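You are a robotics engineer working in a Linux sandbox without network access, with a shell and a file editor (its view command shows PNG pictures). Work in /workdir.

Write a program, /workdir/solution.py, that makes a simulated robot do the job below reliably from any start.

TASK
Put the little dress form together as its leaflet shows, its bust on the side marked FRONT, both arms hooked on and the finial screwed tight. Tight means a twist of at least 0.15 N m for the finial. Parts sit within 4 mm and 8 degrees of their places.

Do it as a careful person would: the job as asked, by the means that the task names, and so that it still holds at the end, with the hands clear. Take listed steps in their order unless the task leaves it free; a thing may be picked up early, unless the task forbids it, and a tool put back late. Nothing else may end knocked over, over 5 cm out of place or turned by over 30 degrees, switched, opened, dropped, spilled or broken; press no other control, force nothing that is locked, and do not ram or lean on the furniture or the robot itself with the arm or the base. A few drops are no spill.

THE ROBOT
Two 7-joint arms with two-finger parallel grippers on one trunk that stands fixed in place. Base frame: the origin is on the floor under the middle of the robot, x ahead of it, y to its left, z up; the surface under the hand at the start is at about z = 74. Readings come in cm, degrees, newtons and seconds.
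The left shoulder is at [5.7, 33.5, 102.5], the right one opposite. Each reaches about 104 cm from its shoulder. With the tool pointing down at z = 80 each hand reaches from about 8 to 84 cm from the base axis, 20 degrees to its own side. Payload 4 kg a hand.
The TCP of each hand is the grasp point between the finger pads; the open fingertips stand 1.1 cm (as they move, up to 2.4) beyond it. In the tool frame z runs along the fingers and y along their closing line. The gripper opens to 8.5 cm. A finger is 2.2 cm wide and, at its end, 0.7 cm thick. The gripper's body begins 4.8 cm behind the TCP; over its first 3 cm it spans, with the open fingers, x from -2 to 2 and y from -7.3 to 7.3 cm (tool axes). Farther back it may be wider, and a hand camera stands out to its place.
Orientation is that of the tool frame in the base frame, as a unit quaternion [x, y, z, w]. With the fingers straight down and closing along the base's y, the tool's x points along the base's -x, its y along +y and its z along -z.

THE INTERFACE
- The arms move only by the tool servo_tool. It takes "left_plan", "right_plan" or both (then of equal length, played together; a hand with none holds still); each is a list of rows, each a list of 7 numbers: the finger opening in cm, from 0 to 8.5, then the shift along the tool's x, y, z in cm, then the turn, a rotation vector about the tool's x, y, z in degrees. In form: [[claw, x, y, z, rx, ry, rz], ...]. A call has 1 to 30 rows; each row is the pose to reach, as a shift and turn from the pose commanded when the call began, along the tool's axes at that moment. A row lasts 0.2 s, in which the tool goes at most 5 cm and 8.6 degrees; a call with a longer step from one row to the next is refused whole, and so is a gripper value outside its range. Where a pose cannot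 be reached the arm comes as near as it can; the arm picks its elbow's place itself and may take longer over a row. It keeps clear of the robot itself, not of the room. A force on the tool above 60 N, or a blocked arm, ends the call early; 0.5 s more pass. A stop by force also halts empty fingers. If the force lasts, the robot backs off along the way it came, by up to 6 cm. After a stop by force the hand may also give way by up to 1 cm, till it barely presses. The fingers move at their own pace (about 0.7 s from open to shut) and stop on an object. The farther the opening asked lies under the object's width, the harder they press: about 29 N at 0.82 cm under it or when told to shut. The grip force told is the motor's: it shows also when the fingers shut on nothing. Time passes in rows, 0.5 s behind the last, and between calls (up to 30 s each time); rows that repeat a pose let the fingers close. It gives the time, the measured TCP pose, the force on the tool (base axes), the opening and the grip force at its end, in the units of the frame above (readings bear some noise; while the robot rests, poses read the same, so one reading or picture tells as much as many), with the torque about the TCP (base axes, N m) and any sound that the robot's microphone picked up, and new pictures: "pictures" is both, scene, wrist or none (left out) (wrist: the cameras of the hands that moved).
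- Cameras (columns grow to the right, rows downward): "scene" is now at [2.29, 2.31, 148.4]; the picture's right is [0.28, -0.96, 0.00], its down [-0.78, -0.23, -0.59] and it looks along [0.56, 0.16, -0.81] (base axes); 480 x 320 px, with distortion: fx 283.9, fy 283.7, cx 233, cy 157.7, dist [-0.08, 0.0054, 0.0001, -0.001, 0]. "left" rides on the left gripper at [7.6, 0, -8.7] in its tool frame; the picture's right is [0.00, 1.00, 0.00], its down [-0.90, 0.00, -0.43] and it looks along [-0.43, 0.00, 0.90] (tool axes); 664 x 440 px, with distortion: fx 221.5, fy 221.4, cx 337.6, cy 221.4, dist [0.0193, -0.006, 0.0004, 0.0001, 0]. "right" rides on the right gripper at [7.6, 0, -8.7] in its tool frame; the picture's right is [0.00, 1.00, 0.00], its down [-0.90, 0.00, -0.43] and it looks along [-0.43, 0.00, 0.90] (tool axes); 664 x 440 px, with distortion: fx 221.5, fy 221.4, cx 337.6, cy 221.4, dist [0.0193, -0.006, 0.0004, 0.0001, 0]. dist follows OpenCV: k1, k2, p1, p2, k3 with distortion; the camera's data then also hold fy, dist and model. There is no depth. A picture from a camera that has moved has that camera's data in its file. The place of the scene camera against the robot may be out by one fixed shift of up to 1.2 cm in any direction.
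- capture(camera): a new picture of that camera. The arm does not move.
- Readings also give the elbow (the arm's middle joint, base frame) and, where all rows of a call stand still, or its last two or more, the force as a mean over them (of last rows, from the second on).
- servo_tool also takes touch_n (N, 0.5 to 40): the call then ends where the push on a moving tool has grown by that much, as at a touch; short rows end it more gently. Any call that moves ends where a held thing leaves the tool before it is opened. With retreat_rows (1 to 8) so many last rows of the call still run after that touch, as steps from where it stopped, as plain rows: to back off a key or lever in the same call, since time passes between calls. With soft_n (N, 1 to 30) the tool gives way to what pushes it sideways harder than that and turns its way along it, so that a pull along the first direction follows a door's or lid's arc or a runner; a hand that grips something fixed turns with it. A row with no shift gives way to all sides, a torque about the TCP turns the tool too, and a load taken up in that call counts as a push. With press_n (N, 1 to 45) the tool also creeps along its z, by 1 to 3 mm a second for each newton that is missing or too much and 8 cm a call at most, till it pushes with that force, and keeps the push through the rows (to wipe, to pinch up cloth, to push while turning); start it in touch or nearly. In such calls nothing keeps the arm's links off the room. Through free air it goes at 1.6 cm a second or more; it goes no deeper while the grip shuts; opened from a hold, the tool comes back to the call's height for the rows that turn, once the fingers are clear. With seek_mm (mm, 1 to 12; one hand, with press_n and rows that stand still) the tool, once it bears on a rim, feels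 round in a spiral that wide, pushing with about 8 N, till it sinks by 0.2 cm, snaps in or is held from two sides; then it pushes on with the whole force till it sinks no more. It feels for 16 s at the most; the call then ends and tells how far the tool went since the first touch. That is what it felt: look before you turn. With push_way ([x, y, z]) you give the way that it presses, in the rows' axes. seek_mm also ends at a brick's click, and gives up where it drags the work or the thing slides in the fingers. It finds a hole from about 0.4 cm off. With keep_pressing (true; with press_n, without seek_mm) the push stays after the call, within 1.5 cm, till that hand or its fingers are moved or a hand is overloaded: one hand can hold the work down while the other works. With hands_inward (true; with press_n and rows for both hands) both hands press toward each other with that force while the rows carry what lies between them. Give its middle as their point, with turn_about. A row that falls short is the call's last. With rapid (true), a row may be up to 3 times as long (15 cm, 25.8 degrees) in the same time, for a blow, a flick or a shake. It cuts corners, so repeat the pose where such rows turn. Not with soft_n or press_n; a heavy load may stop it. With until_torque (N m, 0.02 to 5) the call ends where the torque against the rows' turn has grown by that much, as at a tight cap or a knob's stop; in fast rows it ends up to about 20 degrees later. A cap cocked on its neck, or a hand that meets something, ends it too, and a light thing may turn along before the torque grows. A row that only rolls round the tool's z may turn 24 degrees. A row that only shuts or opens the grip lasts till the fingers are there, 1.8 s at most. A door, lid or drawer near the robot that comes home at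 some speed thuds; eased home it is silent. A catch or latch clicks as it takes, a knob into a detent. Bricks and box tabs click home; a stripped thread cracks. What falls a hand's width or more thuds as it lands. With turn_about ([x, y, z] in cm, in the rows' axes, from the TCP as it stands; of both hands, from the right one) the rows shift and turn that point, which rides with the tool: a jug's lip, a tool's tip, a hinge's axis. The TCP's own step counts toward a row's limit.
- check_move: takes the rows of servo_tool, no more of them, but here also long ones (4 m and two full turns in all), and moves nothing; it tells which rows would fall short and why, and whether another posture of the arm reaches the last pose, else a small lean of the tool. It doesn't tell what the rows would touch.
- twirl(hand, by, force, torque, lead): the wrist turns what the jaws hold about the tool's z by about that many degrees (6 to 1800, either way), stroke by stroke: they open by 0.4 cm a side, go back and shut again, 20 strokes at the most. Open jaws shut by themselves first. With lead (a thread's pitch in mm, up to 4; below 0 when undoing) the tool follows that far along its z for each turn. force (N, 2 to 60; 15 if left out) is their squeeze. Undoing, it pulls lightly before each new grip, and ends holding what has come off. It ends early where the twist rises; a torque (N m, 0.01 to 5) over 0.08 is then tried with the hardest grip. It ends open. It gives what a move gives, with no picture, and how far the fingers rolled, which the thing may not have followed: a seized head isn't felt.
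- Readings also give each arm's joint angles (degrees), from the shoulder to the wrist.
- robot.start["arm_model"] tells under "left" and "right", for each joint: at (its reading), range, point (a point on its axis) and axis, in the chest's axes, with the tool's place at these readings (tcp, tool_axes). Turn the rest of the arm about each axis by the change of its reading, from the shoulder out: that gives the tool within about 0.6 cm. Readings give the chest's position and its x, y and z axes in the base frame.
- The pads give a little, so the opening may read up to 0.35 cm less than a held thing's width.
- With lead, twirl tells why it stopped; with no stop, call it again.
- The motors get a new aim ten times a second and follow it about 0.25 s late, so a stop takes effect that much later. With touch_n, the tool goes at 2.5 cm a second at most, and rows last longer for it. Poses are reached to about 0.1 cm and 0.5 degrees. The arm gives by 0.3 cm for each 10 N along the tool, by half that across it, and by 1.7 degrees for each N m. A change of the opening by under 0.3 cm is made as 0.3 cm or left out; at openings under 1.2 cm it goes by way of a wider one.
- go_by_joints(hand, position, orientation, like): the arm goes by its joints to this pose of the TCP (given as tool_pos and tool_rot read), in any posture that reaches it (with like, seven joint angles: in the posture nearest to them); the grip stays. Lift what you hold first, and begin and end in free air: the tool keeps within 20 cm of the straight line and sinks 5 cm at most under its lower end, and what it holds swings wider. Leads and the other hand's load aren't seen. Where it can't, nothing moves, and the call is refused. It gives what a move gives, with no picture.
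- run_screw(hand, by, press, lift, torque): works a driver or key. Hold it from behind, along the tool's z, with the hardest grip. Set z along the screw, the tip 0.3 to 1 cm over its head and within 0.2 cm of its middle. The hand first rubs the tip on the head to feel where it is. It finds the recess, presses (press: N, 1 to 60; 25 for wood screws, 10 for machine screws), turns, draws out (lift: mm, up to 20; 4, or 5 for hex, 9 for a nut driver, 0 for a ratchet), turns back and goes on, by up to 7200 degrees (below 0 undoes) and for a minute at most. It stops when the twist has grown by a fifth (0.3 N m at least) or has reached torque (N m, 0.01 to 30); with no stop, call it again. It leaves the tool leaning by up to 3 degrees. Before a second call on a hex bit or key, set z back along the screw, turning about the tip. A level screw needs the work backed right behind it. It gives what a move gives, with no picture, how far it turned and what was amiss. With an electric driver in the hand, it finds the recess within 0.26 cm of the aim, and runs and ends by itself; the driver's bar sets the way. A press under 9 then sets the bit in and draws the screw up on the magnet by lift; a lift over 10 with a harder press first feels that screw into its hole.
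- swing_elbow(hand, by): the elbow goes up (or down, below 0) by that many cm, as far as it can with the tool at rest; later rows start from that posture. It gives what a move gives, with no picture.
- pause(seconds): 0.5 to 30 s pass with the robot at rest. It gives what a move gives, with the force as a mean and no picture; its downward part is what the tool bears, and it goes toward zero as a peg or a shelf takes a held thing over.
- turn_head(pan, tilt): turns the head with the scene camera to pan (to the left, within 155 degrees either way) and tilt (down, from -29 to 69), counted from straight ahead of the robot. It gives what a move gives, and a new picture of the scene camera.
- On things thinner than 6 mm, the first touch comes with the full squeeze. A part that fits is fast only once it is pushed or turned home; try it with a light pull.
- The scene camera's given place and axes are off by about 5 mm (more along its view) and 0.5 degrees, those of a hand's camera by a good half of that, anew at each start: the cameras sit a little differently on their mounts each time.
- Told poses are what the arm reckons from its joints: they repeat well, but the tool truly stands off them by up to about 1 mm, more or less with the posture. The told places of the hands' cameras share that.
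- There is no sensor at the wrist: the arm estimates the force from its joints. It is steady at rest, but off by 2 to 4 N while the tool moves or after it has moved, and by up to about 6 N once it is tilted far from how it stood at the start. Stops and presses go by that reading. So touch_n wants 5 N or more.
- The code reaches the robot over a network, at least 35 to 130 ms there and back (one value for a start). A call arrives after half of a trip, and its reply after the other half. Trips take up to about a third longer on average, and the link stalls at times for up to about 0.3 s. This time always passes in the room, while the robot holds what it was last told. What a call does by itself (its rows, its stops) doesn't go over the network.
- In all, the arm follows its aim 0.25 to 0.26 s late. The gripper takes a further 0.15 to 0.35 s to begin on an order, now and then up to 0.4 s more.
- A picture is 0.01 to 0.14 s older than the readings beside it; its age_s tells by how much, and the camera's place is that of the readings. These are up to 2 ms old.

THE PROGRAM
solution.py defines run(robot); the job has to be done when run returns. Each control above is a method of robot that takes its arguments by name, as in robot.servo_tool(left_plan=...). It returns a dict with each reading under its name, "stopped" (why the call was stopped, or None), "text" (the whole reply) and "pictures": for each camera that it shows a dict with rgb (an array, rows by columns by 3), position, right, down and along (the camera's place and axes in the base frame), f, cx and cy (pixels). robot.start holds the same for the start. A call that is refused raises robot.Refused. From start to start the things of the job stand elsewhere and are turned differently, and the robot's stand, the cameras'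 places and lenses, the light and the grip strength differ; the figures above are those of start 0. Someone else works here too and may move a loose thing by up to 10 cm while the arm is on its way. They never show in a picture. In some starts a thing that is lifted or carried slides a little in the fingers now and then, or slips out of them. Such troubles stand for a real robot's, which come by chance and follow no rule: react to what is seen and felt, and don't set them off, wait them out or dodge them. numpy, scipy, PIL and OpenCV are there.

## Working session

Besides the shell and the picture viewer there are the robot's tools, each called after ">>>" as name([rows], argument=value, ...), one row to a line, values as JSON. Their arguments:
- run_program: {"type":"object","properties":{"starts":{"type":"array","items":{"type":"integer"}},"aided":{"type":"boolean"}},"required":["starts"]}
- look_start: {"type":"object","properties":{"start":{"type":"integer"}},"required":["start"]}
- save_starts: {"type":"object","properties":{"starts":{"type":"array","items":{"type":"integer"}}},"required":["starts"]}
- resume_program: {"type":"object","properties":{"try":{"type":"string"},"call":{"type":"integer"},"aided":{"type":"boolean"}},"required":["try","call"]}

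Start 0 reads:
time_s: 0.0
left_tool_pos: [47.56, 26.24, 104.6]
left_tool_rot: [0.0, 1.0, 0.001, 0.0]
left_wrist_force: [0.0, 0.0, 0.0]
left_wrist_torque: [0.0, 0.0, 0.0]
left_grip_width: 8.5
left_grasp_force: 0.1
left_joint angles: [-29.5, 25.9, -58.8, 86.3, 22.3, 80.4, 149.5]
left_elbow: [21.19, 42.49, 140.62]
right_tool_pos: [51.17, -18.38, 98.6]
right_tool_rot: [0.001, 1.0, 0.0, 0.001]
right_wrist_force: [0.0, 0.0, 0.0]
right_wrist_torque: [0.0, 0.0, 0.0]
right_grip_width: 8.5
right_grasp_force: 0.0
right_joint angles: [-10.9, 33.1, -47.8, 83.9, 24.9, 73.9, 140.7]
right_elbow: [28.01, -37.99, 138.01]
chest position: [-0.01, -0.0, 102.48]
chest axes: [[1.0, -0.0004, 0.0], [0.0004, 1.0, 0.0], [0.0, 0.0, 1.0]]
head pan, tilt: [16.3, 54.1]
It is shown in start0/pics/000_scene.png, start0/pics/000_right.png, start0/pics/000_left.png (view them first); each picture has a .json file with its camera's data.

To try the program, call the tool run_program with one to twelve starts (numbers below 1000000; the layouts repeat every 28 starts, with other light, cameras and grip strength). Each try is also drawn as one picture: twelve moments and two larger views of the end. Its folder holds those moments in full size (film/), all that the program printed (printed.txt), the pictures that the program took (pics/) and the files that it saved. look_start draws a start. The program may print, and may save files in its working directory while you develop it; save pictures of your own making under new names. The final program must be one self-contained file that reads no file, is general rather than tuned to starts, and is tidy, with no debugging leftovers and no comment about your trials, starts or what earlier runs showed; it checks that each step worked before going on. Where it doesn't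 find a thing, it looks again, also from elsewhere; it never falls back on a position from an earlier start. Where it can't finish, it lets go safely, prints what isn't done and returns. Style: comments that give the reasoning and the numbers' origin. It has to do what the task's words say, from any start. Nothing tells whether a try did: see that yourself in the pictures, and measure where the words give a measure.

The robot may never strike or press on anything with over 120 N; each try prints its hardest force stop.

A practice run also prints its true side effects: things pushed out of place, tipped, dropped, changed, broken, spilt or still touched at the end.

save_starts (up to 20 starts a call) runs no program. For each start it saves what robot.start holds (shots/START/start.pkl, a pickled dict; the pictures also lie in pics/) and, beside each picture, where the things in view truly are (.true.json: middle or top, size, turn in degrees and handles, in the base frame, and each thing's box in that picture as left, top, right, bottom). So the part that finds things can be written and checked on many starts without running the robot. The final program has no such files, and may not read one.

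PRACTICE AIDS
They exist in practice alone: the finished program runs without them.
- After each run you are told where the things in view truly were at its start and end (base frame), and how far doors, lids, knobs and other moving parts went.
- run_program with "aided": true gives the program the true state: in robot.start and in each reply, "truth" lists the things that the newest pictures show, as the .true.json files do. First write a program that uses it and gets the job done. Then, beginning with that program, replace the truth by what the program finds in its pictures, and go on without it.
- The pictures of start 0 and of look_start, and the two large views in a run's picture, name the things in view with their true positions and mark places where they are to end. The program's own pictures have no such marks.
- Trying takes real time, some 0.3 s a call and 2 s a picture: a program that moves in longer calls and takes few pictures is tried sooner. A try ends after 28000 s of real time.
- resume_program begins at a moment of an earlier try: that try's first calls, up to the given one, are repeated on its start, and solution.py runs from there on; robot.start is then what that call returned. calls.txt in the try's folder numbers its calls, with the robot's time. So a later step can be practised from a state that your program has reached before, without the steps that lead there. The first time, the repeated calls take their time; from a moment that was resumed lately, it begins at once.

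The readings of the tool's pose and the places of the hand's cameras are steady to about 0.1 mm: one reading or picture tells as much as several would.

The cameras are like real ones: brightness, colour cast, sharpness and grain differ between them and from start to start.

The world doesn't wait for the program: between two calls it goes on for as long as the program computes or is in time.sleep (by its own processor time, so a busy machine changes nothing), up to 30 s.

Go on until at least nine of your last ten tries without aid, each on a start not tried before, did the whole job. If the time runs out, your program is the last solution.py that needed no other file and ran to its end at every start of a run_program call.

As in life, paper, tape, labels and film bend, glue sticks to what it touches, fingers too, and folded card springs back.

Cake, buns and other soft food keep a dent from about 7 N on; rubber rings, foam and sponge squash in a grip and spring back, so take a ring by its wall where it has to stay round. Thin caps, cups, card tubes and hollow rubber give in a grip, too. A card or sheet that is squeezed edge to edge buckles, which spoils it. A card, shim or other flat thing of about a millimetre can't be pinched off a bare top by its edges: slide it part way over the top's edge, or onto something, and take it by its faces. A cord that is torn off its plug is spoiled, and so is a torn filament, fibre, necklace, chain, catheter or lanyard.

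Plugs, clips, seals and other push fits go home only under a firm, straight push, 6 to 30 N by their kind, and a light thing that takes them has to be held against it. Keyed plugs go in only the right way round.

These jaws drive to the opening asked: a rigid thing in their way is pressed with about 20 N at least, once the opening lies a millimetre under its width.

```bash
cd /workdir; ls -laR . | head -50; cat start0/pics/*.json; nproc; free -g; python3 -c "import sys,cv2,scipy,numpy;print(sys.version,cv2.__version__,scipy.__version__,numpy.__version__)"; pip list 2>/dev/null
```

```text
.:
total 16
drwxr-xr-x  4 agent agent 4096 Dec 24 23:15 .
drwxr-xr-x 22 root  root  4096 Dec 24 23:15 ..
drwxr-xr-x  2 agent agent 4096 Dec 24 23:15 pics
drwxr-xr-x  3 agent agent 4096 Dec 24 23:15 start0

./pics:
total 8
drwxr-xr-x 2 agent agent 4096 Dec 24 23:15 .
drwxr-xr-x 4 agent agent 4096 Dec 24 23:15 ..

./start0:
total 12
drwxr-xr-x 3 agent agent 4096 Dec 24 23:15 .
drwxr-xr-x 4 agent agent 4096 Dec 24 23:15 ..
drwxr-xr-x 2 agent agent 4096 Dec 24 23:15 pics

./start0/pics:
total 1032
drwxr-xr-x 2 agent agent   4096 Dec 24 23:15 .
drwxr-xr-x 3 agent agent   4096 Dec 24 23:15 ..
-rw-r--r-- 1 agent agent    271 Jan  1  1970 000_left.json
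-rw-r--r-- 1 agent agent 415382 Jan  1  1970 000_left.png
-rw-r--r-- 1 agent agent    271 Jan  1  1970 000_right.json
-rw-r--r-- 1 agent agent 397113 Jan  1  1970 000_right.png
-rw-r--r-- 1 agent agent    265 Jan  1  1970 000_scene.json
-rw-r--r-- 1 agent agent 218841 Jan  1  1970 000_scene.png
{"position": [39.95, 26.27, 113.23], "right": [-0.0004, 1.0, 0.0017], "down": [0.9024, -0.0003, 0.4311], "along": [0.4311, 0.0017, -0.9024], "f": 221.5, "cx": 337.6, "cy": 221.4, "fy": 221.4, "dist": [0.0193, -0.006, 0.0004, 0.0001, 0], "model": "radial", "age_s": 0.029}{"position": [43.44, -18.38, 107.26], "right": [0.0006, 1.0, 0.0015], "down": [0.9016, -0.0012, 0.4327], "along": [0.4327, 0.0011, -0.9016], "f": 221.5, "cx": 337.6, "cy": 221.4, "fy": 221.4, "dist": [0.0193, -0.006, 0.0004, 0.0001, 0], "model": "radial", "age_s": 0.041}{"position": [2.29, 2.31, 148.4], "right": [0.2803, -0.9599, 0.0], "down": [-0.7775, -0.227, -0.5864], "along": [0.5629, 0.1644, -0.81], "f": 283.9, "cx": 233.0, "cy": 157.7, "fy": 283.7, "dist": [-0.08, 0.0054, 0.0001, -0.001, 0], "model": "radial", "age_s": 0.03}2
               total        used        free      shared  buff/cache   available
Mem:               3           0           3           0           0           3
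Swap:              0           0           0
3.13.15 (main, Aug  5 2026, 12:25:43) [GCC 15.3.0] 4.12.0 1.16.1 2.3.5
```

View /workdir/start0/pics/000_scene.png

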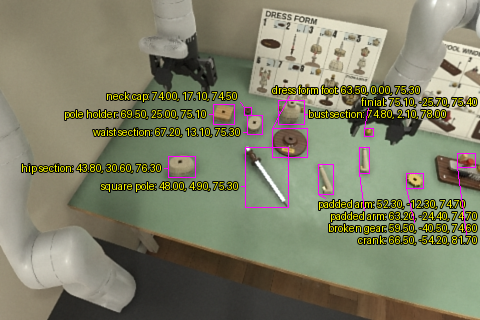

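View /workdir/start0/pics/000_right.png

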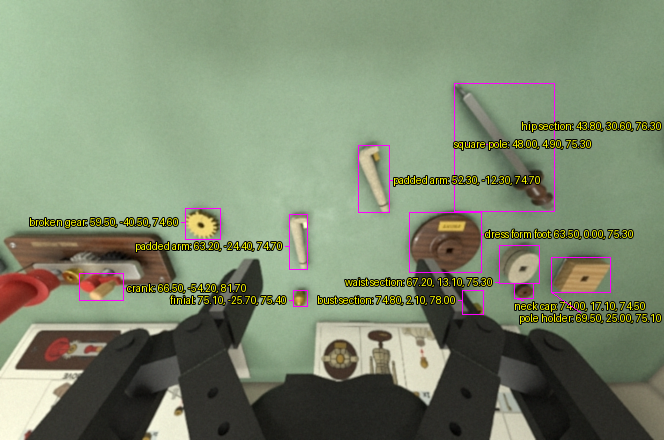

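View /workdir/start0/pics/000_left.png

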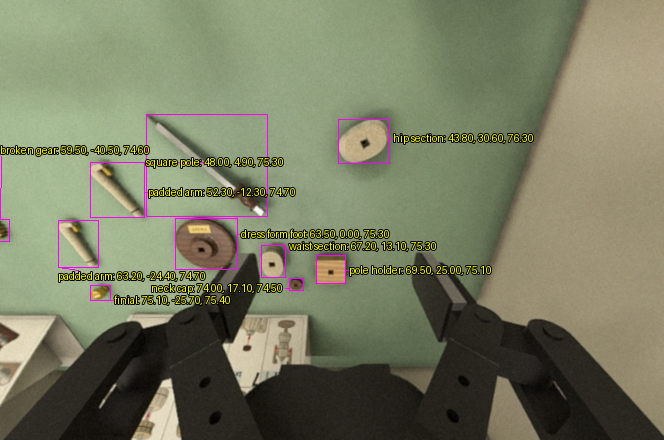

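>>> save_starts(starts=[0,1,2,3,4,5,6,7,8,9,10,11,12,13])

```text
shots/0: start.pkl, pics/000_scene.true.json, pics/000_right.true.json, pics/000_left.true.json
shots/1: start.pkl, pics/000_scene.true.json, pics/000_right.true.json, pics/000_left.true.json
shots/2: start.pkl, pics/000_scene.true.json, pics/000_right.true.json, pics/000_left.true.json
shots/3: start.pkl, pics/000_scene.true.json, pics/000_right.true.json, pics/000_left.true.json
shots/4: start.pkl, pics/000_scene.true.json, pics/000_right.true.json, pics/000_left.true.json
shots/5: start.pkl, pics/000_scene.true.json, pics/000_right.true.json, pics/000_left.true.json
shots/6: start.pkl, pics/000_scene.true.json, pics/000_right.true.json, pics/000_left.true.json
shots/7: start.pkl, pics/000_scene.true.json, pics/000_right.true.json, pics/000_left.true.json
shots/8: start.pkl, pics/000_scene.true.json, pics/000_right.true.json, pics/000_left.true.json
shots/9: start.pkl, pics/000_scene.true.json, pics/000_right.true.json, pics/000_left.true.json
shots/10: start.pkl, pics/000_scene.true.json, pics/000_right.true.json, pics/000_left.true.json
shots/11: start.pkl, pics/000_scene.true.json, pics/000_right.true.json, pics/000_left.true.json
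shots/12: start.pkl, pics/000_scene.true.json, pics/000_right.true.json, pics/000_left.true.json
shots/13: start.pkl, pics/000_scene.true.json, pics/000_right.true.json, pics/000_left.true.json
```

>>> look_start(start=1)

```text
time_s: 0.0
left_tool_pos: [48.31, 24.73, 102.1]
left_tool_rot: [0.002, 1.0, 0.0, 0.0]
left_wrist_force: [0.0, 0.0, 0.0]
left_wrist_torque: [0.0, 0.0, 0.0]
left_grip_width: 8.51
left_grasp_force: 0.0
left_joint angles: [-7.1, 20.2, -25.2, 88.6, 8.8, 73.2, 160.8]
left_elbow: [20.09, 35.42, 142.11]
right_tool_pos: [52.02, -15.91, 103.8]
right_tool_rot: [0.001, 1.0, 0.0, 0.0]
right_wrist_force: [0.0, 0.0, 0.0]
right_wrist_torque: [0.0, 0.0, 0.0]
right_grip_width: 8.51
right_grasp_force: 0.1
right_joint angles: [-0.3, 29.7, -35.4, 73.9, 16.9, 81.5, 146.0]
right_elbow: [26.51, -33.81, 139.19]
chest position: [0.0, -0.02, 102.48]
chest axes: [[1.0, -0.0004, 0.0], [0.0004, 1.0, 0.0], [0.0, 0.0, 1.0]]
head pan, tilt: [19.5, 46.8]
pictures: runs/002_start1/pics/000_scene.png, runs/002_start1/pics/000_right.png, runs/002_start1/pics/000_left.png
```

```bash
cd /workdir; ls shots/0/pics; cat shots/0/pics/000_scene.true.json; echo; python3 -c "
import pickle
s=pickle.load(open('shots/0/start.pkl','rb'))
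for k,v in s.items():
    if k=='pictures':
        for c,p in v.items(): print(c,{a:(b if a!='rgb' else b.shape) for a,b in p.items()})
    else: print(k,repr(v))
"
```

```text
000_left.json
000_left.png
000_left.true.json
000_right.json
000_right.png
000_right.true.json
000_scene.json
000_scene.png
000_scene.true.json
{"time_s": 0.0, "things": [{"name": "square pole", "centre": [48.0, 4.9, 75.3], "size": [3.6, 3.6, 23.2], "yaw": -44.0, "tilt": 95, "foot_top_z": [72.5, 78.1], "box": [245, 147, 288, 207]}, {"name": "hip section", "centre": [43.8, 30.6, 76.3], "size": [8.2, 5.4, 4.6], "yaw": -64.0, "tilt": 0, "foot_top_z": [74.0, 78.6], "box": [168, 156, 195, 177]}, {"name": "waist section", "centre": [67.2, 13.1, 75.3], "size": [6.4, 4.5, 2.6], "yaw": 179.0, "tilt": 0, "foot_top_z": [74.0, 76.6], "box": [247, 115, 262, 134]}, {"name": "bust section", "centre": [74.8, 2.1, 78.0], "size": [8.9, 5.6, 8.0], "yaw": 100.0, "tilt": 0, "foot_top_z": [74.0, 82.0], "box": [278, 100, 304, 124]}, {"name": "padded arm", "centre": [52.3, -12.3, 74.7], "size": [2.9, 1.8, 10.3], "yaw": -65.0, "tilt": 88, "foot_top_z": [73.5, 76.0], "box": [318, 164, 333, 194]}, {"name": "padded arm", "centre": [63.2, -24.4, 74.7], "size": [2.9, 1.8, 10.3], "yaw": -85.0, "tilt": 88, "foot_top_z": [73.5, 76.0], "box": [359, 147, 369, 173]}, {"name": "neck cap", "centre": [74.0, 17.1, 74.5], "size": [2.9, 2.9, 1.0], "yaw": -73.0, "tilt": 0, "foot_top_z": [74.0, 75.0], "box": [244, 107, 251, 115]}, {"name": "finial", "centre": [75.1, -25.7, 75.4], "size": [2.5, 2.5, 2.9], "yaw": -146.0, "tilt": 0, "foot_top_z": [74.0, 76.9], "box": [364, 128, 373, 136]}, {"name": "dress form foot", "centre": [63.5, 0.0, 75.3], "size": [11.6, 11.6, 2.6], "yaw": -90.0, "tilt": 0, "foot_top_z": [74.0, 76.6], "box": [272, 128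, 307, 157]}, {"name": "broken gear", "centre": [59.5, -40.5, 74.6], "size": [4.9, 5.0, 1.2], "yaw": -90.0, "tilt": 0, "foot_top_z": [74.0, 75.2], "box": [406, 173, 423, 188]}, {"name": "pole holder", "centre": [69.5, 25.0, 75.1], "size": [6.0, 6.0, 2.2], "yaw": -90.0, "tilt": 0, "foot_top_z": [74.0, 76.2], "box": [213, 104, 234, 124]}, {"name": "crank", "centre": [66.5, -54.2, 81.7], "size": [4.9, 2.2, 3.8], "yaw": -90.0, "tilt": 0, "foot_top_z": [79.8, 83.6], "box": [457, 153, 475, 167]}]}
stopped None
text 'time_s: 0.0\nleft_tool_pos: [47.56, 26.24, 104.6]\nleft_tool_rot: [0.0, 1.0, 0.001, 0.0]\nleft_wrist_force: [0.0, 0.0, 0.0]\nleft_wrist_torque: [0.0, 0.0, 0.0]\nleft_grip_width: 8.5\nleft_grasp_force: 0.1\nleft_joint angles: [-29.5, 25.9, -58.8, 86.3, 22.3, 80.4, 149.5]\nleft_elbow: [21.19, 42.49, 140.62]\nright_tool_pos: [51.17, -18.38, 98.6]\nright_tool_rot: [0.001, 1.0, 0.0, 0.001]\nright_wrist_force: [0.0, 0.0, 0.0]\nright_wrist_torque: [0.0, 0.0, 0.0]\nright_grip_width: 8.5\nright_grasp_force: 0.0\nright_joint angles: [-10.9, 33.1, -47.8, 83.9, 24.9, 73.9, 140.7]\nright_elbow: [28.01, -37.99, 138.01]\nchest position: [-0.01, -0.0, 102.48]\nchest axes: [[1.0, -0.0004, 0.0], [0.0004, 1.0, 0.0], [0.0, 0.0, 1.0]]\nhead pan, tilt: [16.3, 54.1]'
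time_s 0.0
left_tool_pos [47.56, 26.24, 104.6]
left_tool_rot [0.0, 1.0, 0.001, 0.0]
left_wrist_force [0.0, 0.0, 0.0]
left_wrist_torque [0.0, 0.0, 0.0]
left_grip_width 8.5
left_grasp_force 0.1
left_joint angles [-29.5, 25.9, -58.8, 86.3, 22.3, 80.4, 149.5]
left_elbow [21.19, 42.49, 140.62]
right_tool_pos [51.17, -18.38, 98.6]
right_tool_rot [0.001, 1.0, 0.0, 0.001]
right_wrist_force [0.0, 0.0, 0.0]
right_wrist_torque [0.0, 0.0, 0.0]
right_grip_width 8.5
right_grasp_force 0.0
right_joint angles [-10.9, 33.1, -47.8, 83.9, 24.9, 73.9, 140.7]
right_elbow [28.01, -37.99, 138.01]
chest position [-0.01, -0.0, 102.48]
chest axes [[1.0, -0.0004, 0.0], [0.0004, 1.0, 0.0], [0.0, 0.0, 1.0]]
head pan, tilt [16.3, 54.1]
scene {'position': array([  2.29,   2.31, 148.4 ]), 'right': array([ 0.2803, -0.9599,  0.    ]), 'down': array([-0.7775, -0.227 , -0.5864]), 'along': array([ 0.5629,  0.1644, -0.81  ]), 'f': 283.9, 'cx': 233.0, 'cy': 157.7, 'fy': 283.7, 'dist': array([-0.08  ,  0.0054,  0.0001, -0.001 ,  0.    ]), 'model': 'radial', 'age_s': 0.03, 'rgb': (320, 480, 3)}
right {'position': array([ 43.44, -18.38, 107.26]), 'right': array([6.0e-04, 1.0e+00, 1.5e-03]), 'down': array([ 0.9016, -0.0012,  0.4327]), 'along': array([ 0.4327,  0.0011, -0.9016]), 'f': 221.5, 'cx': 337.6, 'cy': 221.4, 'fy': 221.4, 'dist': array([ 0.0193, -0.006 ,  0.0004,  0.0001,  0.    ]), 'model': 'radial', 'age_s': 0.041, 'rgb': (440, 664, 3)}
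left {'position': array([ 39.95,  26.27, 113.23]), 'right': array([-4.0e-04,  1.0e+00,  1.7e-03]), 'down': array([ 9.024e-01, -3.000e-04,  4.311e-01]), 'along': array([ 0.4311,  0.0017, -0.9024]), 'f': 221.5, 'cx': 337.6, 'cy': 221.4, 'fy': 221.4, 'dist': array([ 0.0193, -0.006 ,  0.0004,  0.0001,  0.    ]), 'model': 'radial', 'age_s': 0.029, 'rgb': (440, 664, 3)}
arm_model {'left': {'at': [-29.48, 25.9, -58.85, 86.29, 22.32, 80.4, 149.48], 'range': [[-175.0, 175.0], [-126.0, 126.0], [-175.0, 175.0], [2.0, 145.0], [-175.0, 175.0], [-117.0, 117.0], [-175.0, 175.0]], 'point': [[6.0, 33.0, -12.84], [5.74, 33.47, 0.0], [13.42, 38.54, 18.93], [21.15, 42.54, 38.09], [38.59, 31.57, 34.84], [47.57, 26.25, 33.07], [47.56, 26.25, 16.32]], 'axis': [[0.0, 0.0, -1.0], [-0.4922, 0.8705, 0.0], [0.3802, 0.215, 0.8996], [0.4155, 0.8292, -0.3738], [0.8492, -0.5009, -0.1673], [0.5082, 0.8612, 0.0007], [-0.0002, 0.0009, -1.0]], 'slides': [False, False, False, False, False, False, False], 'tcp': [47.56, 26.26, 2.12], 'tool_axes': [[-1.0, 0.0004, 0.0002], [0.0004, 1.0, 0.0009], [-0.0002, 0.0009, -1.0]]}, 'right': {'at': [-10.9, 33.12, -47.84, 83.93, 24.94, 73.88, 140.72], 'range': [[-175.0, 175.0], [-126.0, 126.0], [-175.0, 175.0], [2.0, 145.0], [-175.0, 175.0], [-117.0, 117.0], [-175.0, 175.0]], 'point': [[6.0, -33.0, -12.84], [5.9, -33.53, 0.0], [17.07, -36.33, 17.62], [28.05, -38.0, 35.5], [43.27, -24.85, 30.0], [51.15, -18.41, 27.08], [51.16, -18.38, 10.33]], 'axis': [[0.0, 0.0, 1.0], [0.189, 0.982, 0.0], [-0.5365, 0.1033, -0.8375], [-0.4827, 0.7765, 0.405], [-0.7451, -0.6072, 0.2761], [-0.6318, 0.7751, -0.0003], [-0.0015, -0.0008, 1.0]], 'slides': [False, False, False, False, False, False, False], 'tcp': [51.18, -18.37, -3.87], 'tool_axes': [[-1.0, 0.0017, -0.0015], [0.0017, 1.0, 0.0008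], [0.0015, 0.0008, -1.0]]}}
```

View /workdir/runs/002_start1/pics/000_scene.png

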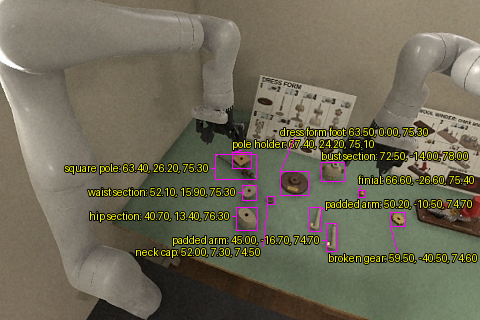

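>>> save_starts(starts=[14,15,16,17,18,19,20,21,22,23,24,25,26,27])

```text
shots/14: start.pkl, pics/000_scene.true.json, pics/000_right.true.json, pics/000_left.true.json
shots/15: start.pkl, pics/000_scene.true.json, pics/000_right.true.json, pics/000_left.true.json
shots/16: start.pkl, pics/000_scene.true.json, pics/000_right.true.json, pics/000_left.true.json
shots/17: start.pkl, pics/000_scene.true.json, pics/000_right.true.json, pics/000_left.true.json
shots/18: start.pkl, pics/000_scene.true.json, pics/000_right.true.json, pics/000_left.true.json
shots/19: start.pkl, pics/000_scene.true.json, pics/000_right.true.json, pics/000_left.true.json
shots/20: start.pkl, pics/000_scene.true.json, pics/000_right.true.json, pics/000_left.true.json
shots/21: start.pkl, pics/000_scene.true.json, pics/000_right.true.json, pics/000_left.true.json
shots/22: start.pkl, pics/000_scene.true.json, pics/000_right.true.json, pics/000_left.true.json
shots/23: start.pkl, pics/000_scene.true.json, pics/000_right.true.json, pics/000_left.true.json
shots/24: start.pkl, pics/000_scene.true.json, pics/000_right.true.json, pics/000_left.true.json
shots/25: start.pkl, pics/000_scene.true.json, pics/000_right.true.json, pics/000_left.true.json
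shots/26: start.pkl, pics/000_scene.true.json, pics/000_right.true.json, pics/000_left.true.json
shots/27: start.pkl, pics/000_scene.true.json, pics/000_right.true.json, pics/000_left.true.json
```

```bash
cd /workdir; cat > tab.py <<'E'
import json,glob,sys,pickle
for s in range(28):
    T={}
    for c in ['scene','left','right']:
        try: d=json.load(open(f'shots/{s}/pics/000_{c}.true.json'))
        except: continue
        for t in d['things']:
            T[(t['name'],tuple(t['centre']))]=t
    if not T: continue
    st=pickle.load(open(f'shots/{s}/start.pkl','rb'))
    print('==',s,st['left_tool_pos'],st['right_tool_pos'],st['head pan, tilt'],st['chest position'])
    for k in sorted(T):
        t=T[k]; print('   ',t['name'].ljust(16),t['centre'],t['size'],t['yaw'],t['tilt'],{a:b for a,b in t.items() if a not in('name','centre','size','yaw','tilt','box','foot_top_z')})
E
python3 tab.py | head -190
```

```text
== 0 [47.56, 26.24, 104.6] [51.17, -18.38, 98.6] [16.3, 54.1] [-0.01, -0.0, 102.48]
    broken gear      [59.5, -40.5, 74.6] [4.9, 5.0, 1.2] -90.0 0 {}
    bust section     [74.8, 2.1, 78.0] [8.9, 5.6, 8.0] 100.0 0 {}
    crank            [66.5, -54.2, 81.7] [4.9, 2.2, 3.8] -90.0 0 {}
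    dress form foot  [63.5, 0.0, 75.3] [11.6, 11.6, 2.6] -90.0 0 {}
    finial           [75.1, -25.7, 75.4] [2.5, 2.5, 2.9] -146.0 0 {}
    hip section      [43.8, 30.6, 76.3] [8.2, 5.4, 4.6] -64.0 0 {}
    neck cap         [74.0, 17.1, 74.5] [2.9, 2.9, 1.0] -73.0 0 {}
    padded arm       [52.3, -12.3, 74.7] [2.9, 1.8, 10.3] -65.0 88 {}
    padded arm       [63.2, -24.4, 74.7] [2.9, 1.8, 10.3] -85.0 88 {}
    pole holder      [69.5, 25.0, 75.1] [6.0, 6.0, 2.2] -90.0 0 {}
    square pole      [48.0, 4.9, 75.3] [3.6, 3.6, 23.2] -44.0 95 {}
    waist section    [67.2, 13.1, 75.3] [6.4, 4.5, 2.6] 179.0 0 {}
== 1 [48.31, 24.73, 102.1] [52.02, -15.91, 103.8] [19.5, 46.8] [0.0, -0.02, 102.48]
    broken gear      [59.5, -40.5, 74.6] [4.9, 5.0, 1.2] -90.0 0 {}
    bust section     [72.5, -14.0, 78.0] [8.9, 5.6, 8.0] 97.0 0 {}
    dress form foot  [63.5, 0.0, 75.3] [11.6, 11.6, 2.6] -90.0 0 {}
    finial           [66.6, -26.6, 75.4] [2.5, 2.5, 2.9] -173.0 0 {}
    hip section      [40.7, 13.4, 76.3] [8.2, 5.4, 4.6] -117.0 0 {}
    neck cap         [52.0, 7.3, 74.5] [2.9, 2.9, 1.0] 171.0 0 {}
    padded arm       [45.0, -16.7, 74.7] [2.9, 1.8, 10.3] -89.0 88 {}
    padded arm       [50.2, -10.5, 74.7] [2.9, 1.8, 10.3] -93.0 88 {}
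    pole holder      [67.4, 24.2, 75.1] [6.0, 6.0, 2.2] -122.0 0 {}
    square pole      [63.4, 26.2, 75.3] [3.6, 3.6, 23.2] 158.0 95 {}
    waist section    [52.1, 15.9, 75.3] [6.4, 4.5, 2.6] -20.0 0 {}
== 2 [51.03, 18.53, 100.94] [42.93, -16.49, 106.9] [-4.8, 47.6] [0.01, 0.01, 102.48]
    bust section     [77.5, -28.0, 78.0] [8.9, 5.6, 8.0] 119.0 0 {}
    dress form foot  [68.5, -10.0, 75.3] [11.6, 11.6, 2.6] -90.0 0 {}
    finial           [63.8, -37.5, 75.4] [2.5, 2.5, 2.9] -81.0 0 {}
    hip section      [57.5, 8.9, 76.3] [8.2, 5.4, 4.6] 75.0 0 {}
    neck cap         [59.1, -4.4, 74.5] [2.9, 2.9, 1.0] 158.0 0 {}
    padded arm       [58.8, -22.4, 74.7] [2.9, 1.8, 10.3] -90.0 88 {}
    padded arm       [65.1, -31.7, 74.7] [2.9, 1.8, 10.3] -102.0 88 {}
    pole holder      [74.5, 15.0, 75.1] [6.0, 6.0, 2.2] -90.0 0 {}
    square pole      [71.7, 5.7, 75.3] [3.6, 3.6, 23.2] -112.0 95 {}
    waist section    [68.0, 26.2, 75.3] [6.4, 4.5, 2.6] -54.0 0 {}
== 3 [45.27, 30.07, 106.15] [44.81, -10.39, 106.36] [2.7, 51.1] [-0.0, -0.01, 102.48]
    broken gear      [59.5, -35.5, 74.6] [4.9, 5.0, 1.2] -90.0 0 {}
    bust section     [75.9, -28.1, 78.0] [8.9, 5.6, 8.0] -66.0 0 {}
    dress form foot  [63.5, 5.0, 75.3] [11.6, 11.6, 2.6] -90.0 0 {}
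    finial           [71.9, -14.6, 75.4] [2.5, 2.5, 2.9] -154.0 0 {}
    hip section      [74.1, 10.8, 76.3] [8.2, 5.4, 4.6] -92.0 0 {}
    neck cap         [72.8, -7.0, 74.5] [2.9, 2.9, 1.0] 91.0 0 {}
    padded arm       [52.6, -9.0, 74.7] [2.9, 1.8, 10.3] -87.0 88 {}
    padded arm       [55.6, -18.4, 74.7] [2.9, 1.8, 10.3] -89.0 88 {}
    pole holder      [69.5, 30.0, 75.1] [6.0, 6.0, 2.2] -90.0 0 {}
    square pole      [60.6, 28.5, 75.3] [3.6, 3.6, 23.2] 1.0 95 {}
    waist section    [48.9, 14.6, 75.3] [6.4, 4.5, 2.6] 175.0 0 {}
== 4 [49.6, 22.13, 105.66] [50.59, -19.79, 103.66] [-1.3, 49.6] [-0.0, -0.0, 102.49]
    broken gear      [64.5, -45.5, 74.6] [4.9, 5.0, 1.2] -90.0 0 {}
    bust section     [60.5, -34.9, 78.0] [8.9, 5.6, 8.0] -153.0 0 {}
    dress form foot  [68.5, -5.0, 75.3] [11.6, 11.6, 2.6] -90.0 0 {}
    finial           [78.1, -25.1, 75.4] [2.5, 2.5, 2.9] -45.0 0 {}
    hip section      [81.1, 9.3, 76.3] [8.2, 5.4, 4.6] -46.0 0 {}
    neck cap         [56.9, -6.3, 74.5] [2.9, 2.9, 1.0] 17.0 0 {}
    padded arm       [54.6, -15.5, 74.7] [2.9, 1.8, 10.3] -112.0 88 {}
    padded arm       [68.0, -18.8, 74.7] [2.9, 1.8, 10.3] -59.0 88 {}
    pole holder      [74.5, 20.0, 75.1] [6.0, 6.0, 2.2] -90.0 0 {}
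    square pole      [57.3, 16.8, 75.3] [3.6, 3.6, 23.2] 80.0 95 {}
    waist section    [57.8, 4.0, 75.3] [6.4, 4.5, 2.6] -81.0 0 {}
== 5 [44.9, 30.67, 104.33] [45.31, -7.89, 106.04] [7.8, 51.8] [0.0, -0.02, 102.48]
    bust section     [74.8, -19.9, 78.0] [8.9, 5.6, 8.0] -125.0 0 {}
    dress form foot  [63.5, 0.0, 75.3] [11.6, 11.6, 2.6] -90.0 0 {}
    finial           [65.4, -19.8, 75.4] [2.5, 2.5, 2.9] 174.0 0 {}
    hip section      [58.7, 15.6, 76.3] [8.2, 5.4, 4.6] -93.0 0 {}
    neck cap         [41.3, 19.0, 74.5] [2.9, 2.9, 1.0] 46.0 0 {}
    padded arm       [47.9, 0.0, 74.7] [2.9, 1.8, 10.3] -92.0 88 {}
    padded arm       [61.1, -11.2, 74.7] [2.9, 1.8, 10.3] -81.0 88 {}
    pole holder      [69.5, 25.0, 75.1] [6.0, 6.0, 2.2] -90.0 0 {}
    square pole      [67.7, 37.6, 75.3] [3.6, 3.6, 23.2] 140.0 95 {}
    waist section    [82.2, 29.5, 75.3] [6.4, 4.5, 2.6] 47.0 0 {}
== 6 [42.1, 18.49, 106.49] [49.96, -21.2, 102.21] [-4.3, 52.5] [0.01, 0.0, 102.49]
    broken gear      [59.5, -50.5, 74.6] [4.9, 5.0, 1.2] -90.0 0 {}
    bust section     [76.0, -9.8, 78.0] [8.9, 5.6, 8.0] 25.0 0 {}
    dress form foot  [63.5, -10.0, 75.3] [11.6, 11.6, 2.6] -90.0 0 {}
    finial           [69.6, -25.5, 75.4] [2.5, 2.5, 2.9] -153.0 0 {}
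    hip section      [45.0, 12.6, 76.3] [8.2, 5.4, 4.6] 172.0 0 {}
    neck cap         [53.4, 3.3, 74.5] [2.9, 2.9, 1.0] -53.0 0 {}
    padded arm       [49.8, -20.6, 74.7] [2.9, 1.8, 10.3] -70.0 88 {}
    padded arm       [66.5, -34.0, 74.7] [2.9, 1.8, 10.3] -127.0 88 {}
    pole holder      [69.5, 15.0, 75.1] [6.0, 6.0, 2.2] -90.0 0 {}
    square pole      [72.7, 25.3, 75.3] [3.6, 3.6, 23.2] 53.0 95 {}
    waist section    [46.4, -11.9, 75.3] [6.4, 4.5, 2.6] -48.0 0 {}
== 7 [43.83, 13.8, 106.54] [49.99, -21.27, 102.99] [-2.5, 56.7] [0.0, -0.01, 102.49]
    broken gear      [59.5, -50.5, 74.6] [4.9, 5.0, 1.2] -90.0 0 {}
    bust section     [73.0, -34.3, 78.0] [8.9, 5.6, 8.0] 105.0 0 {}
    dress form foot  [63.5, -10.0, 75.3] [11.6, 11.6, 2.6] -90.0 0 {}
    finial           [63.5, -40.5, 75.4] [2.5, 2.5, 2.9] -25.0 0 {}
    hip section      [50.2, 21.4, 76.3] [8.2, 5.4, 4.6] 155.0 0 {}
    neck cap         [63.3, 0.5, 74.5] [2.9, 2.9, 1.0] -144.0 0 {}
    padded arm       [52.1, -31.5, 74.7] [2.9, 1.8, 10.3] -95.0 88 {}
    padded arm       [68.3, -21.9, 74.7] [2.9, 1.8, 10.3] -61.0 88 {}
    pole holder      [69.5, 15.0, 75.1] [6.0, 6.0, 2.2] -90.0 0 {}
    square pole      [36.7, 3.4, 75.3] [3.6, 3.6, 23.2] -36.0 95 {}
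    waist section    [60.4, 10.2, 75.3] [6.4, 4.5, 2.6] -40.0 0 {}
== 8 [49.42, 22.67, 99.18] [50.57, -19.89, 98.56] [1.4, 47.8] [0.02, -0.01, 102.48]
    broken gear      [59.5, -45.5, 74.6] [4.9, 5.0, 1.2] -90.0 0 {}
    bust section     [75.2, -6.1, 78.0] [8.9, 5.6, 8.0] 107.0 0 {}
    dress form foot  [63.5, -5.0, 75.3] [11.6, 11.6, 2.6] -90.0 0 {}
    finial           [65.8, -19.7, 75.4] [2.5, 2.5, 2.9] 101.0 0 {}
    hip section      [50.5, 14.8, 76.3] [8.2, 5.4, 4.6] 159.0 0 {}
    neck cap         [64.3, 29.2, 74.5] [2.9, 2.9, 1.0] 31.0 0 {}
    padded arm       [48.4, -23.9, 74.7] [2.9, 1.8, 10.3] -98.0 88 {}
    padded arm       [57.2, -18.1, 74.7] [2.9, 1.8, 10.3] -87.0 88 {}
    pole holder      [69.5, 20.0, 75.1] [6.0, 6.0, 2.2] -90.0 0 {}
    square pole      [77.5, 22.0, 75.3] [3.6, 3.6, 23.2] -178.0 95 {}
    waist section    [46.3, -12.6, 75.3] [6.4, 4.5, 2.6] 133.0 0 {}
== 9 [50.46, 20.11, 104.12] [51.04, -18.47, 98.15] [-1.4, 43.7] [0.01, -0.01, 102.49]
    broken gear      [64.5, -50.5, 74.6] [4.9, 5.0, 1.2] -90.0 0 {}
    bust section     [76.8, -21.7, 78.0] [8.9, 5.6, 8.0] 3.0 0 {}
    dress form foot  [68.5, -10.0, 75.3] [11.6, 11.6, 2.6] -90.0 0 {}
    finial           [63.5, -36.4, 75.4] [2.5, 2.5, 2.9] 40.0 0 {}
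    hip section      [74.9, 4.1, 76.3] [8.2, 5.4, 4.6] 145.0 0 {}
    neck cap         [54.7, 7.9, 74.5] [2.9, 2.9, 1.0] -159.0 0 {}
    padded arm       [49.3, -21.5, 74.7] [2.9, 1.8, 10.3] -70.0 88 {}
    padded arm       [51.3, -11.4, 74.7] [2.9, 1.8, 10.3] -121.0 88 {}
    pole holder      [74.5, 15.0, 75.1] [6.0, 6.0, 2.2] -90.0 0 {}
    square pole      [73.4, 21.4, 75.3] [3.6, 3.6, 23.2] -51.0 95 {}
    waist section    [63.7, 3.3, 75.3] [6.4, 4.5, 2.6] 30.0 0 {}
== 10 [47.7, 26.0, 107.97] [43.07, -16.1, 108.44] [-13.0, 51.3] [-0.01, -0.0, 102.48]
    bust section     [51.5, -37.7, 78.0] [8.9, 5.6, 8.0] -177.0 0 {}
    dress form foot  [63.5, -10.0, 75.3] [11.6, 11.6, 2.6] -90.0 0 {}
    finial           [71.5, -32.6, 75.4] [2.5, 2.5, 2.9] 150.0 0 {}
    hip section      [45.3, -13.2, 76.3] [8.2, 5.4, 4.6] -135.0 0 {}
    neck cap         [64.2, 24.2, 74.5] [2.9, 2.9, 1.0] -21.0 0 {}
    padded arm       [48.4, -22.9, 74.7] [2.9, 1.8, 10.3] -79.0 88 {}
    padded arm       [61.4, -23.9, 74.7] [2.9, 1.8, 10.3] -84.0 88 {}
    pole holder      [69.5, 15.0, 75.1] [6.0, 6.0, 2.2] -90.0 0 {}
    square pole      [61.8, 3.5, 75.3] [3.6, 3.6, 23.2] -92.0 95 {}
    waist section    [53.3, 17.8, 75.3] [6.4, 4.5, 2.6] -18.0 0 {}
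== 11 [43.54, 14.72, 108.04] [43.75, -14.25, 105.82] [-5.7, 50.6] [0.01, 0.01, 102.45]
    bust section     [56.5, -7.0, 78.0] [8.9, 5.6, 8.0] -111.0 0 {}
    dress form foot  [68.5, -10.0, 75.3] [11.6, 11.6, 2.6] -90.0 0 {}
    finial           [77.2, -29.0, 75.4] [2.5, 2.5, 2.9] -152.0 0 {}
    hip section      [54.6, 18.4, 76.3] [8.2, 5.4, 4.6] -93.0 0 {}
    neck cap         [73.5, 21.8, 74.5] [2.9, 2.9, 1.0] -35.0 0 {}
    padded arm       [54.5, -18.1, 74.7] [2.9, 1.8, 10.3] -62.0 88 {}
    padded arm       [63.0, -30.1, 74.7] [2.9, 1.8, 10.3] -93.0 88 {}
    square pole      [75.0, 2.8, 75.7] [3.6, 3.6, 23.2] -44.0 91 {}
    waist section    [56.7, 6.1, 75.3] [6.4, 4.5, 2.6] -67.0 0 {}
== 12 [50.4, 20.25, 104.55] [52.08, -15.51, 98.99] [1.1, 54.7] [0.0, -0.01, 102.48]
    broken gear      [59.5, -40.5, 74.6] [4.9, 5.0, 1.2] -90.0 0 {}
    bust section     [47.8, -1.1, 78.0] [8.9, 5.6, 8.0] 110.0 0 {}
    crank            [66.5, -54.2, 81.7] [4.9, 2.2, 3.8] -90.0 0 {}
    dress form foot  [63.5, 0.0, 75.3] [11.6, 11.6, 2.6] -90.0 0 {}
    finial           [65.0, -28.1, 75.4] [2.5, 2.5, 2.9] 154.0 0 {}
    hip section      [76.0, 12.6, 76.3] [8.2, 5.4, 4.6] -81.0 0 {}
    neck cap         [60.9, 13.8, 74.5] [2.9, 2.9, 1.0] -131.0 0 {}
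    padded arm       [51.0, -12.4, 74.7] [2.9, 1.8, 10.3] -66.0 88 {}
    padded arm       [66.1, -15.6, 74.7] [2.9, 1.8, 10.3] -84.0 88 {}
    pole holder      [69.5, 25.0, 75.1] [6.0, 6.0, 2.2] -90.0 0 {}
    square pole      [43.4, 15.4, 75.3] [3.6, 3.6, 23.2] -52.0 95 {}
    waist section    [74.6, -0.9, 75.3] [6.4, 4.5, 2.6] -77.0 0 {}
== 13 [43.4, 15.04, 107.41] [46.62, -27.97, 101.61] [-9.2, 53.7] [0.01, 0.0, 102.48]
    broken gear      [64.5, -50.5, 74.6] [4.9, 5.0, 1.2] -90.0 0 {}
    bust section     [76.6, -24.0, 78.0] [8.9, 5.6, 8.0] -112.0 0 {}
    dress form foot  [68.5, -10.0, 75.3] [11.6, 11.6, 2.6] -90.0 0 {}
    finial           [71.8, -33.6, 75.4] [2.5, 2.5, 2.9] -90.0 0 {}
    hip section      [79.0, 2.5, 76.3] [8.2, 5.4, 4.6] -55.0 0 {}
    neck cap         [57.7, -14.0, 74.5] [2.9, 2.9, 1.0] -160.0 0 {}
    padded arm       [61.8, -34.6, 74.7] [2.9, 1.8, 10.3] -61.0 88 {}
    padded arm       [65.6, -24.7, 74.7] [2.9, 1.8, 10.3] -90.0 88 {}
    pole holder      [74.5, 15.0, 75.1] [6.0, 6.0, 2.2] -90.0 0 {}
    square pole      [47.7, 13.3, 75.3] [3.6, 3.6, 23.2] 77.0 95 {}
    waist section    [63.7, 5.7, 75.3] [6.4, 4.5, 2.6] 81.0 0 {}
== 14 [42.3, 17.86, 106.47] [48.27, -25.07, 106.43] [-13.5, 51.2] [0.01, 0.01, 102.49]
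    broken gear      [59.5, -50.5, 74.6] [4.9, 5.0, 1.2] -90.0 0 {}
    bust section     [55.5, -39.2, 78.0] [8.9, 5.6, 8.0] -24.0 0 {}
    dress form foot  [63.5, -10.0, 75.3] [11.6, 11.6, 2.6] -90.0 0 {}
    finial           [70.4, -28.4, 75.4] [2.5, 2.5, 2.9] 171.0 0 {}
    hip section      [51.5, -12.9, 76.3] [8.2, 5.4, 4.6] -90.0 0 {}
    neck cap         [72.8, -2.9, 74.5] [2.9, 2.9, 1.0] -167.0 0 {}
    padded arm       [48.1, -27.9, 74.7] [2.9, 1.8, 10.3] -128.0 88 {}
    padded arm       [64.9, -21.5, 74.7] [2.9, 1.8, 10.3] -121.0 88 {}
    pole holder      [69.5, 15.0, 75.1] [6.0, 6.0, 2.2] -90.0 0 {}
    square pole      [70.8, 3.3, 75.7] [3.6, 3.6, 23.2] -40.0 91 {}
    waist section    [53.2, 6.8, 75.3] [6.4, 4.5, 2.6] -70.0 0 {}
== 15 [43.34, 15.33, 107.73] [53.22, -33.24, 99.02] [-9.4, 52.2] [-0.01, -0.01, 102.49]
    bridge plate     [66.5, -69.1, 77.6] [16.2, 3.2, 0.9] -90.0 0 {}
    broken gear      [59.5, -50.5, 74.6] [4.9, 5.0, 1.2] -90.0 0 {}
    bust section     [70.2, 2.5, 78.0] [8.9, 5.6, 8.0] 59.0 0 {}
    crank            [66.5, -64.2, 81.7] [4.9, 2.2, 3.8] -90.0 0 {}
    dress form foot  [63.5, -10.0, 75.3] [11.6, 11.6, 2.6] -90.0 0 {}
    drive gear       [66.5, -65.5, 78.3] [5.4, 5.4, 5.0] -90.0 0 {}
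    finial           [71.4, -31.3, 75.4] [2.5, 2.5, 2.9] -174.0 0 {}
    hip section      [76.4, -18.4, 76.3] [8.2, 5.4, 4.6] 148.0 0 {}
    neck cap         [57.6, 8.8, 74.5] [2.9, 2.9, 1.0] 7.0 0 {}
    padded arm       [49.7, -21.7, 74.7] [2.9, 1.8, 10.3] -98.0 88 {}
    padded arm       [62.9, -32.2, 74.7] [2.9, 1.8, 10.3] -116.0 88 {}
    pole holder      [69.5, 15.0, 75.1] [6.0, 6.0, 2.2] -90.0 0 {}
```

```bash
cd /workdir; python3 tab.py | grep -v -e 'broken gear' -e crank -e 'drive gear' -e 'bridge' | tail -n +166 | cut -c1-80 | sed 's/\[[0-9.]*, [0-9.]*, [0-9.]*\] \(-\?[0-9.]* [0-9]* {\)/\1/'; python3 - <<'E'
from PIL import Image
W=Image.new('RGB',(480*4,320*4))
for s in range(16):
    W.paste(Image.open(f'shots/{s}/pics/000_scene.png'),((s%4)*480,(s//4)*320))
W.save('pics/m0.png')
E
```

```text
    bust section     [70.2, 2.5, 78.0] 59.0 0 {}
    dress form foot  [63.5, -10.0, 75.3] -90.0 0 {}
    finial           [71.4, -31.3, 75.4] -174.0 0 {}
    hip section      [76.4, -18.4, 76.3] 148.0 0 {}
    neck cap         [57.6, 8.8, 74.5] 7.0 0 {}
    padded arm       [49.7, -21.7, 74.7] -98.0 88 {}
    padded arm       [62.9, -32.2, 74.7] -116.0 88 {}
    pole holder      [69.5, 15.0, 75.1] -90.0 0 {}
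    square pole      [52.6, 9.3, 75.3] -33.0 95 {}
    thumb nut        [66.5, -70.3, 78.7] -90.0 0 {}
    waist section    [48.3, -13.0, 75.3] -110.0 0 {}
== 16 [50.87, 36.63, 103.72] [51.42, -17.58, 102.6] [-2.5, 49.7] [-0.02, 0.01, 1
    bust section     [79.4, -18.7, 78.0] 66.0 0 {}
    dress form foot  [68.5, 0.0, 75.3] -90.0 0 {}
    finial           [63.0, -30.3, 75.4] -161.0 0 {}
    hip section      [52.2, 3.7, 76.3] 148.0 0 {}
    neck cap         [56.6, 13.3, 74.5] 175.0 0 {}
    padded arm       [52.2, -4.8, 74.7] -84.0 88 {}
    padded arm       [55.6, -21.8, 74.7] -97.0 88 {}
    pole holder      [74.5, 25.0, 75.1] -90.0 0 {}
    square pole      [71.1, 9.2, 75.3] -77.0 95 {}
    waist section    [64.2, 24.7, 75.3] -125.0 0 {}
== 17 [48.9, 23.7, 102.77] [50.22, -20.73, 104.51] [1.1, 52.0] [0.0, 0.02, 102.4
    bust section     [75.7, -12.9, 78.0] 170.0 0 {}
    dress form foot  [63.5, -10.0, 75.3] -90.0 0 {}
    finial           [72.3, -29.0, 75.4] 62.0 0 {}
    hip section      [47.0, -5.7, 76.3] 1.0 0 {}
    neck cap         [50.3, 13.2, 74.5] 46.0 0 {}
    padded arm       [52.5, -30.4, 74.7] -81.0 88 {}
    padded arm       [55.6, -20.6, 74.7] -82.0 88 {}
    pole holder      [74.2, 12.8, 75.1] -89.0 0 {}
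    square pole      [68.3, 11.8, 75.4] 12.0 94 {}
    waist section    [56.3, 2.5, 75.3] -149.0 0 {}
== 18 [47.38, 26.59, 106.58] [51.45, -17.56, 100.86] [-7.8, 59.0] [-0.0, -0.0, 1
    bust section     [72.6, -19.9, 78.0] 81.0 0 {}
    dress form foot  [63.5, -5.0, 75.3] -90.0 0 {}
    finial           [65.6, -28.8, 75.4] 83.0 0 {}
    hip section      [77.0, 1.3, 76.3] -95.0 0 {}
    neck cap         [68.1, 5.5, 74.5] 161.0 0 {}
    padded arm       [50.6, -14.8, 74.7] -104.0 88 {}
    padded arm       [58.7, -22.6, 74.7] -110.0 88 {}
    pole holder      [69.5, 20.0, 75.1] -90.0 0 {}
    square pole      [74.5, 24.7, 75.3] 65.0 95 {}
    waist section    [49.7, 11.2, 75.3] 101.0 0 {}
== 19 [48.98, 23.52, 106.28] [47.16, -27.12, 101.94] [-1.3, 51.6] [0.01, 0.0, 10
    bust section     [73.2, -27.4, 78.0] 118.0 0 {}
    dress form foot  [63.5, 0.0, 75.3] -90.0 0 {}
    finial           [64.0, -29.9, 75.4] -172.0 0 {}
    hip section      [66.7, 35.5, 76.3] -103.0 0 {}
    neck cap         [44.9, 1.8, 74.5] -107.0 0 {}
    padded arm       [58.2, -11.9, 74.7] -64.0 88 {}
    padded arm       [60.4, -24.1, 74.7] -80.0 88 {}
    pole holder      [69.5, 25.0, 75.1] -90.0 0 {}
    square pole      [74.6, -6.1, 75.3] 162.0 95 {}
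    thumb nut        [66.5, -60.3, 78.7] -90.0 0 {}
    waist section    [75.7, 12.6, 75.3] 43.0 0 {}
== 20 [52.55, 13.91, 99.97] [48.31, -24.81, 100.85] [-20.2, 52.7] [-0.01, 0.0, 1
    bust section     [70.5, -21.1, 78.0] 8.0 0 {}
    dress form foot  [63.5, -10.0, 75.3] -90.0 0 {}
    finial           [63.6, -37.8, 75.4] -170.0 0 {}
    hip section      [50.5, -11.6, 76.3] 79.0 0 {}
    neck cap         [53.0, 9.3, 74.5] 88.0 0 {}
    padded arm       [49.9, -19.9, 74.7] -91.0 88 {}
    padded arm       [58.3, -26.6, 74.7] -75.0 88 {}
    pole holder      [69.5, 15.0, 75.1] -90.0 0 {}
    square pole      [78.1, -1.3, 75.3] 25.0 95 {}
    waist section    [63.6, 0.0, 75.3] 1.0 0 {}
== 21 [41.3, 20.13, 107.69] [48.67, -24.19, 102.0] [-19.0, 46.2] [0.01, 0.03, 10
    bust section     [78.9, -37.8, 78.0] -10.0 0 {}
    dress form foot  [68.5, -10.0, 75.3] -90.0 0 {}
    finial           [60.7, -40.8, 75.4] 62.0 0 {}
    hip section      [76.7, -24.2, 76.3] -121.0 0 {}
    neck cap         [76.9, 3.4, 74.5] -4.0 0 {}
    padded arm       [52.2, -16.8, 74.7] -64.0 88 {}
    padded arm       [58.3, -31.8, 74.7] -91.0 88 {}
    square pole      [65.2, 26.5, 75.3] -112.0 95 {}
    waist section    [52.8, -1.4, 75.3] -131.0 0 {}
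== 22 [50.42, 20.16, 103.83] [47.81, -25.78, 106.44] [-7.0, 52.7] [-0.0, -0.0, 1
    bust section     [71.9, -26.8, 78.0] -169.0 0 {}
    dress form foot  [63.5, -10.0, 75.3] -90.0 0 {}
    finial           [53.6, -37.6, 75.4] -160.0 0 {}
    hip section      [71.4, 3.6, 76.3] -144.0 0 {}
    neck cap         [73.5, -12.9, 74.5] -150.0 0 {}
    padded arm       [55.9, -30.8, 74.7] -74.0 88 {}
    padded arm       [58.2, -22.6, 74.7] -113.0 88 {}
    pole holder      [69.5, 15.0, 75.1] -90.0 0 {}
    square pole      [51.7, 5.0, 75.3] 107.0 95 {}
    waist section    [55.8, 21.5, 75.3] -106.0 0 {}
== 23 [49.66, 22.28, 103.98] [50.62, -19.9, 102.79] [1.1, 50.3] [-0.01, -0.01, 1
    bust section     [81.5, -26.2, 78.0] 146.0 0 {}
    dress form foot  [68.5, 0.0, 75.3] -90.0 0 {}
    finial           [69.9, -29.3, 75.4] -110.0 0 {}
    hip section      [54.4, 32.2, 76.3] 28.0 0 {}
    neck cap         [66.5, 18.1, 74.5] -86.0 0 {}
    padded arm       [53.4, -9.2, 74.7] -80.0 88 {}
    padded arm       [60.2, -16.6, 74.7] -110.0 88 {}
    pole holder      [74.5, 25.0, 75.1] -90.0 0 {}
    square pole      [53.4, 6.8, 75.3] -4.0 95 {}
    waist section    [75.7, 11.4, 75.3] 19.0 0 {}
== 24 [52.7, 13.32, 101.14] [41.28, -20.23, 108.7] [0.7, 55.1] [-0.0, -0.01, 102
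    bust section     [70.1, -23.6, 78.0] -61.0 0 {}
    dress form foot  [63.5, -10.0, 75.3] -90.0 0 {}
    finial           [74.5, -36.7, 75.4] -69.0 0 {}
    hip section      [43.2, -3.3, 76.3] 176.0 0 {}
    neck cap         [64.5, 7.0, 74.5] -40.0 0 {}
    padded arm       [52.1, -20.9, 74.7] -75.0 88 {}
    padded arm       [56.6, -32.3, 74.7] -121.0 88 {}
    pole holder      [69.5, 15.0, 75.1] -90.0 0 {}
    square pole      [50.1, 12.0, 75.3] -110.0 95 {}
    waist section    [46.5, -11.6, 75.3] 105.0 0 {}
== 25 [48.47, 24.58, 105.16] [50.61, -19.75, 98.99] [3.7, 53.6] [0.01, 0.01, 102
    bust section     [70.3, -17.9, 78.0] 9.0 0 {}
    dress form foot  [63.5, -5.0, 75.3] -90.0 0 {}
    finial           [67.6, -31.1, 75.4] 145.0 0 {}
    hip section      [47.4, -5.1, 76.3] 37.0 0 {}
    neck cap         [73.2, 11.6, 74.5] -103.0 0 {}
    padded arm       [53.7, -27.2, 74.7] -117.0 88 {}
    padded arm       [58.6, -18.1, 74.7] -70.0 88 {}
    pole holder      [69.5, 20.0, 75.1] -90.0 0 {}
    square pole      [60.7, 12.6, 75.3] -156.0 95 {}
    waist section    [76.9, -0.3, 75.3] -105.0 0 {}
== 26 [50.14, 20.91, 104.34] [41.07, -20.74, 107.92] [-13.0, 51.0] [-0.01, -0.0,
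    bust section     [70.7, -45.3, 78.0] -42.0 0 {}
    dress form foot  [63.5, -10.0, 75.3] -90.0 0 {}
    finial           [73.4, -33.3, 75.4] 159.0 0 {}
    hip section      [47.8, 1.6, 76.3] -158.0 0 {}
    neck cap         [54.0, 14.5, 74.5] -163.0 0 {}
    padded arm       [46.6, -14.4, 74.7] -95.0 88 {}
    padded arm       [58.1, -25.0, 74.7] -114.0 88 {}
    pole holder      [69.5, 15.0, 75.1] -90.0 0 {}
    square pole      [68.2, 2.2, 75.3] -136.0 95 {}
    waist section    [73.6, 6.1, 75.3] -84.0 0 {}
== 27 [48.59, 24.41, 104.48] [41.17, -20.48, 108.01] [0.6, 48.8] [-0.02, -0.0, 1
    bust section     [77.3, -23.1, 78.0] 52.0 0 {}
    dress form foot  [68.5, -10.0, 75.3] -90.0 0 {}
    finial           [69.0, -39.9, 75.4] -142.0 0 {}
    hip section      [54.8, -12.9, 76.3] -178.0 0 {}
    neck cap         [69.3, 4.1, 74.5] -21.0 0 {}
    padded arm       [55.9, -30.1, 74.7] -113.0 88 {}
    padded arm       [62.6, -21.9, 74.7] -86.0 88 {}
    pole holder      [74.5, 15.0, 75.1] -90.0 0 {}
    square pole      [74.7, 25.5, 75.3] -115.0 95 {}
    waist section    [61.4, 6.8, 75.3] -159.0 0 {}
```

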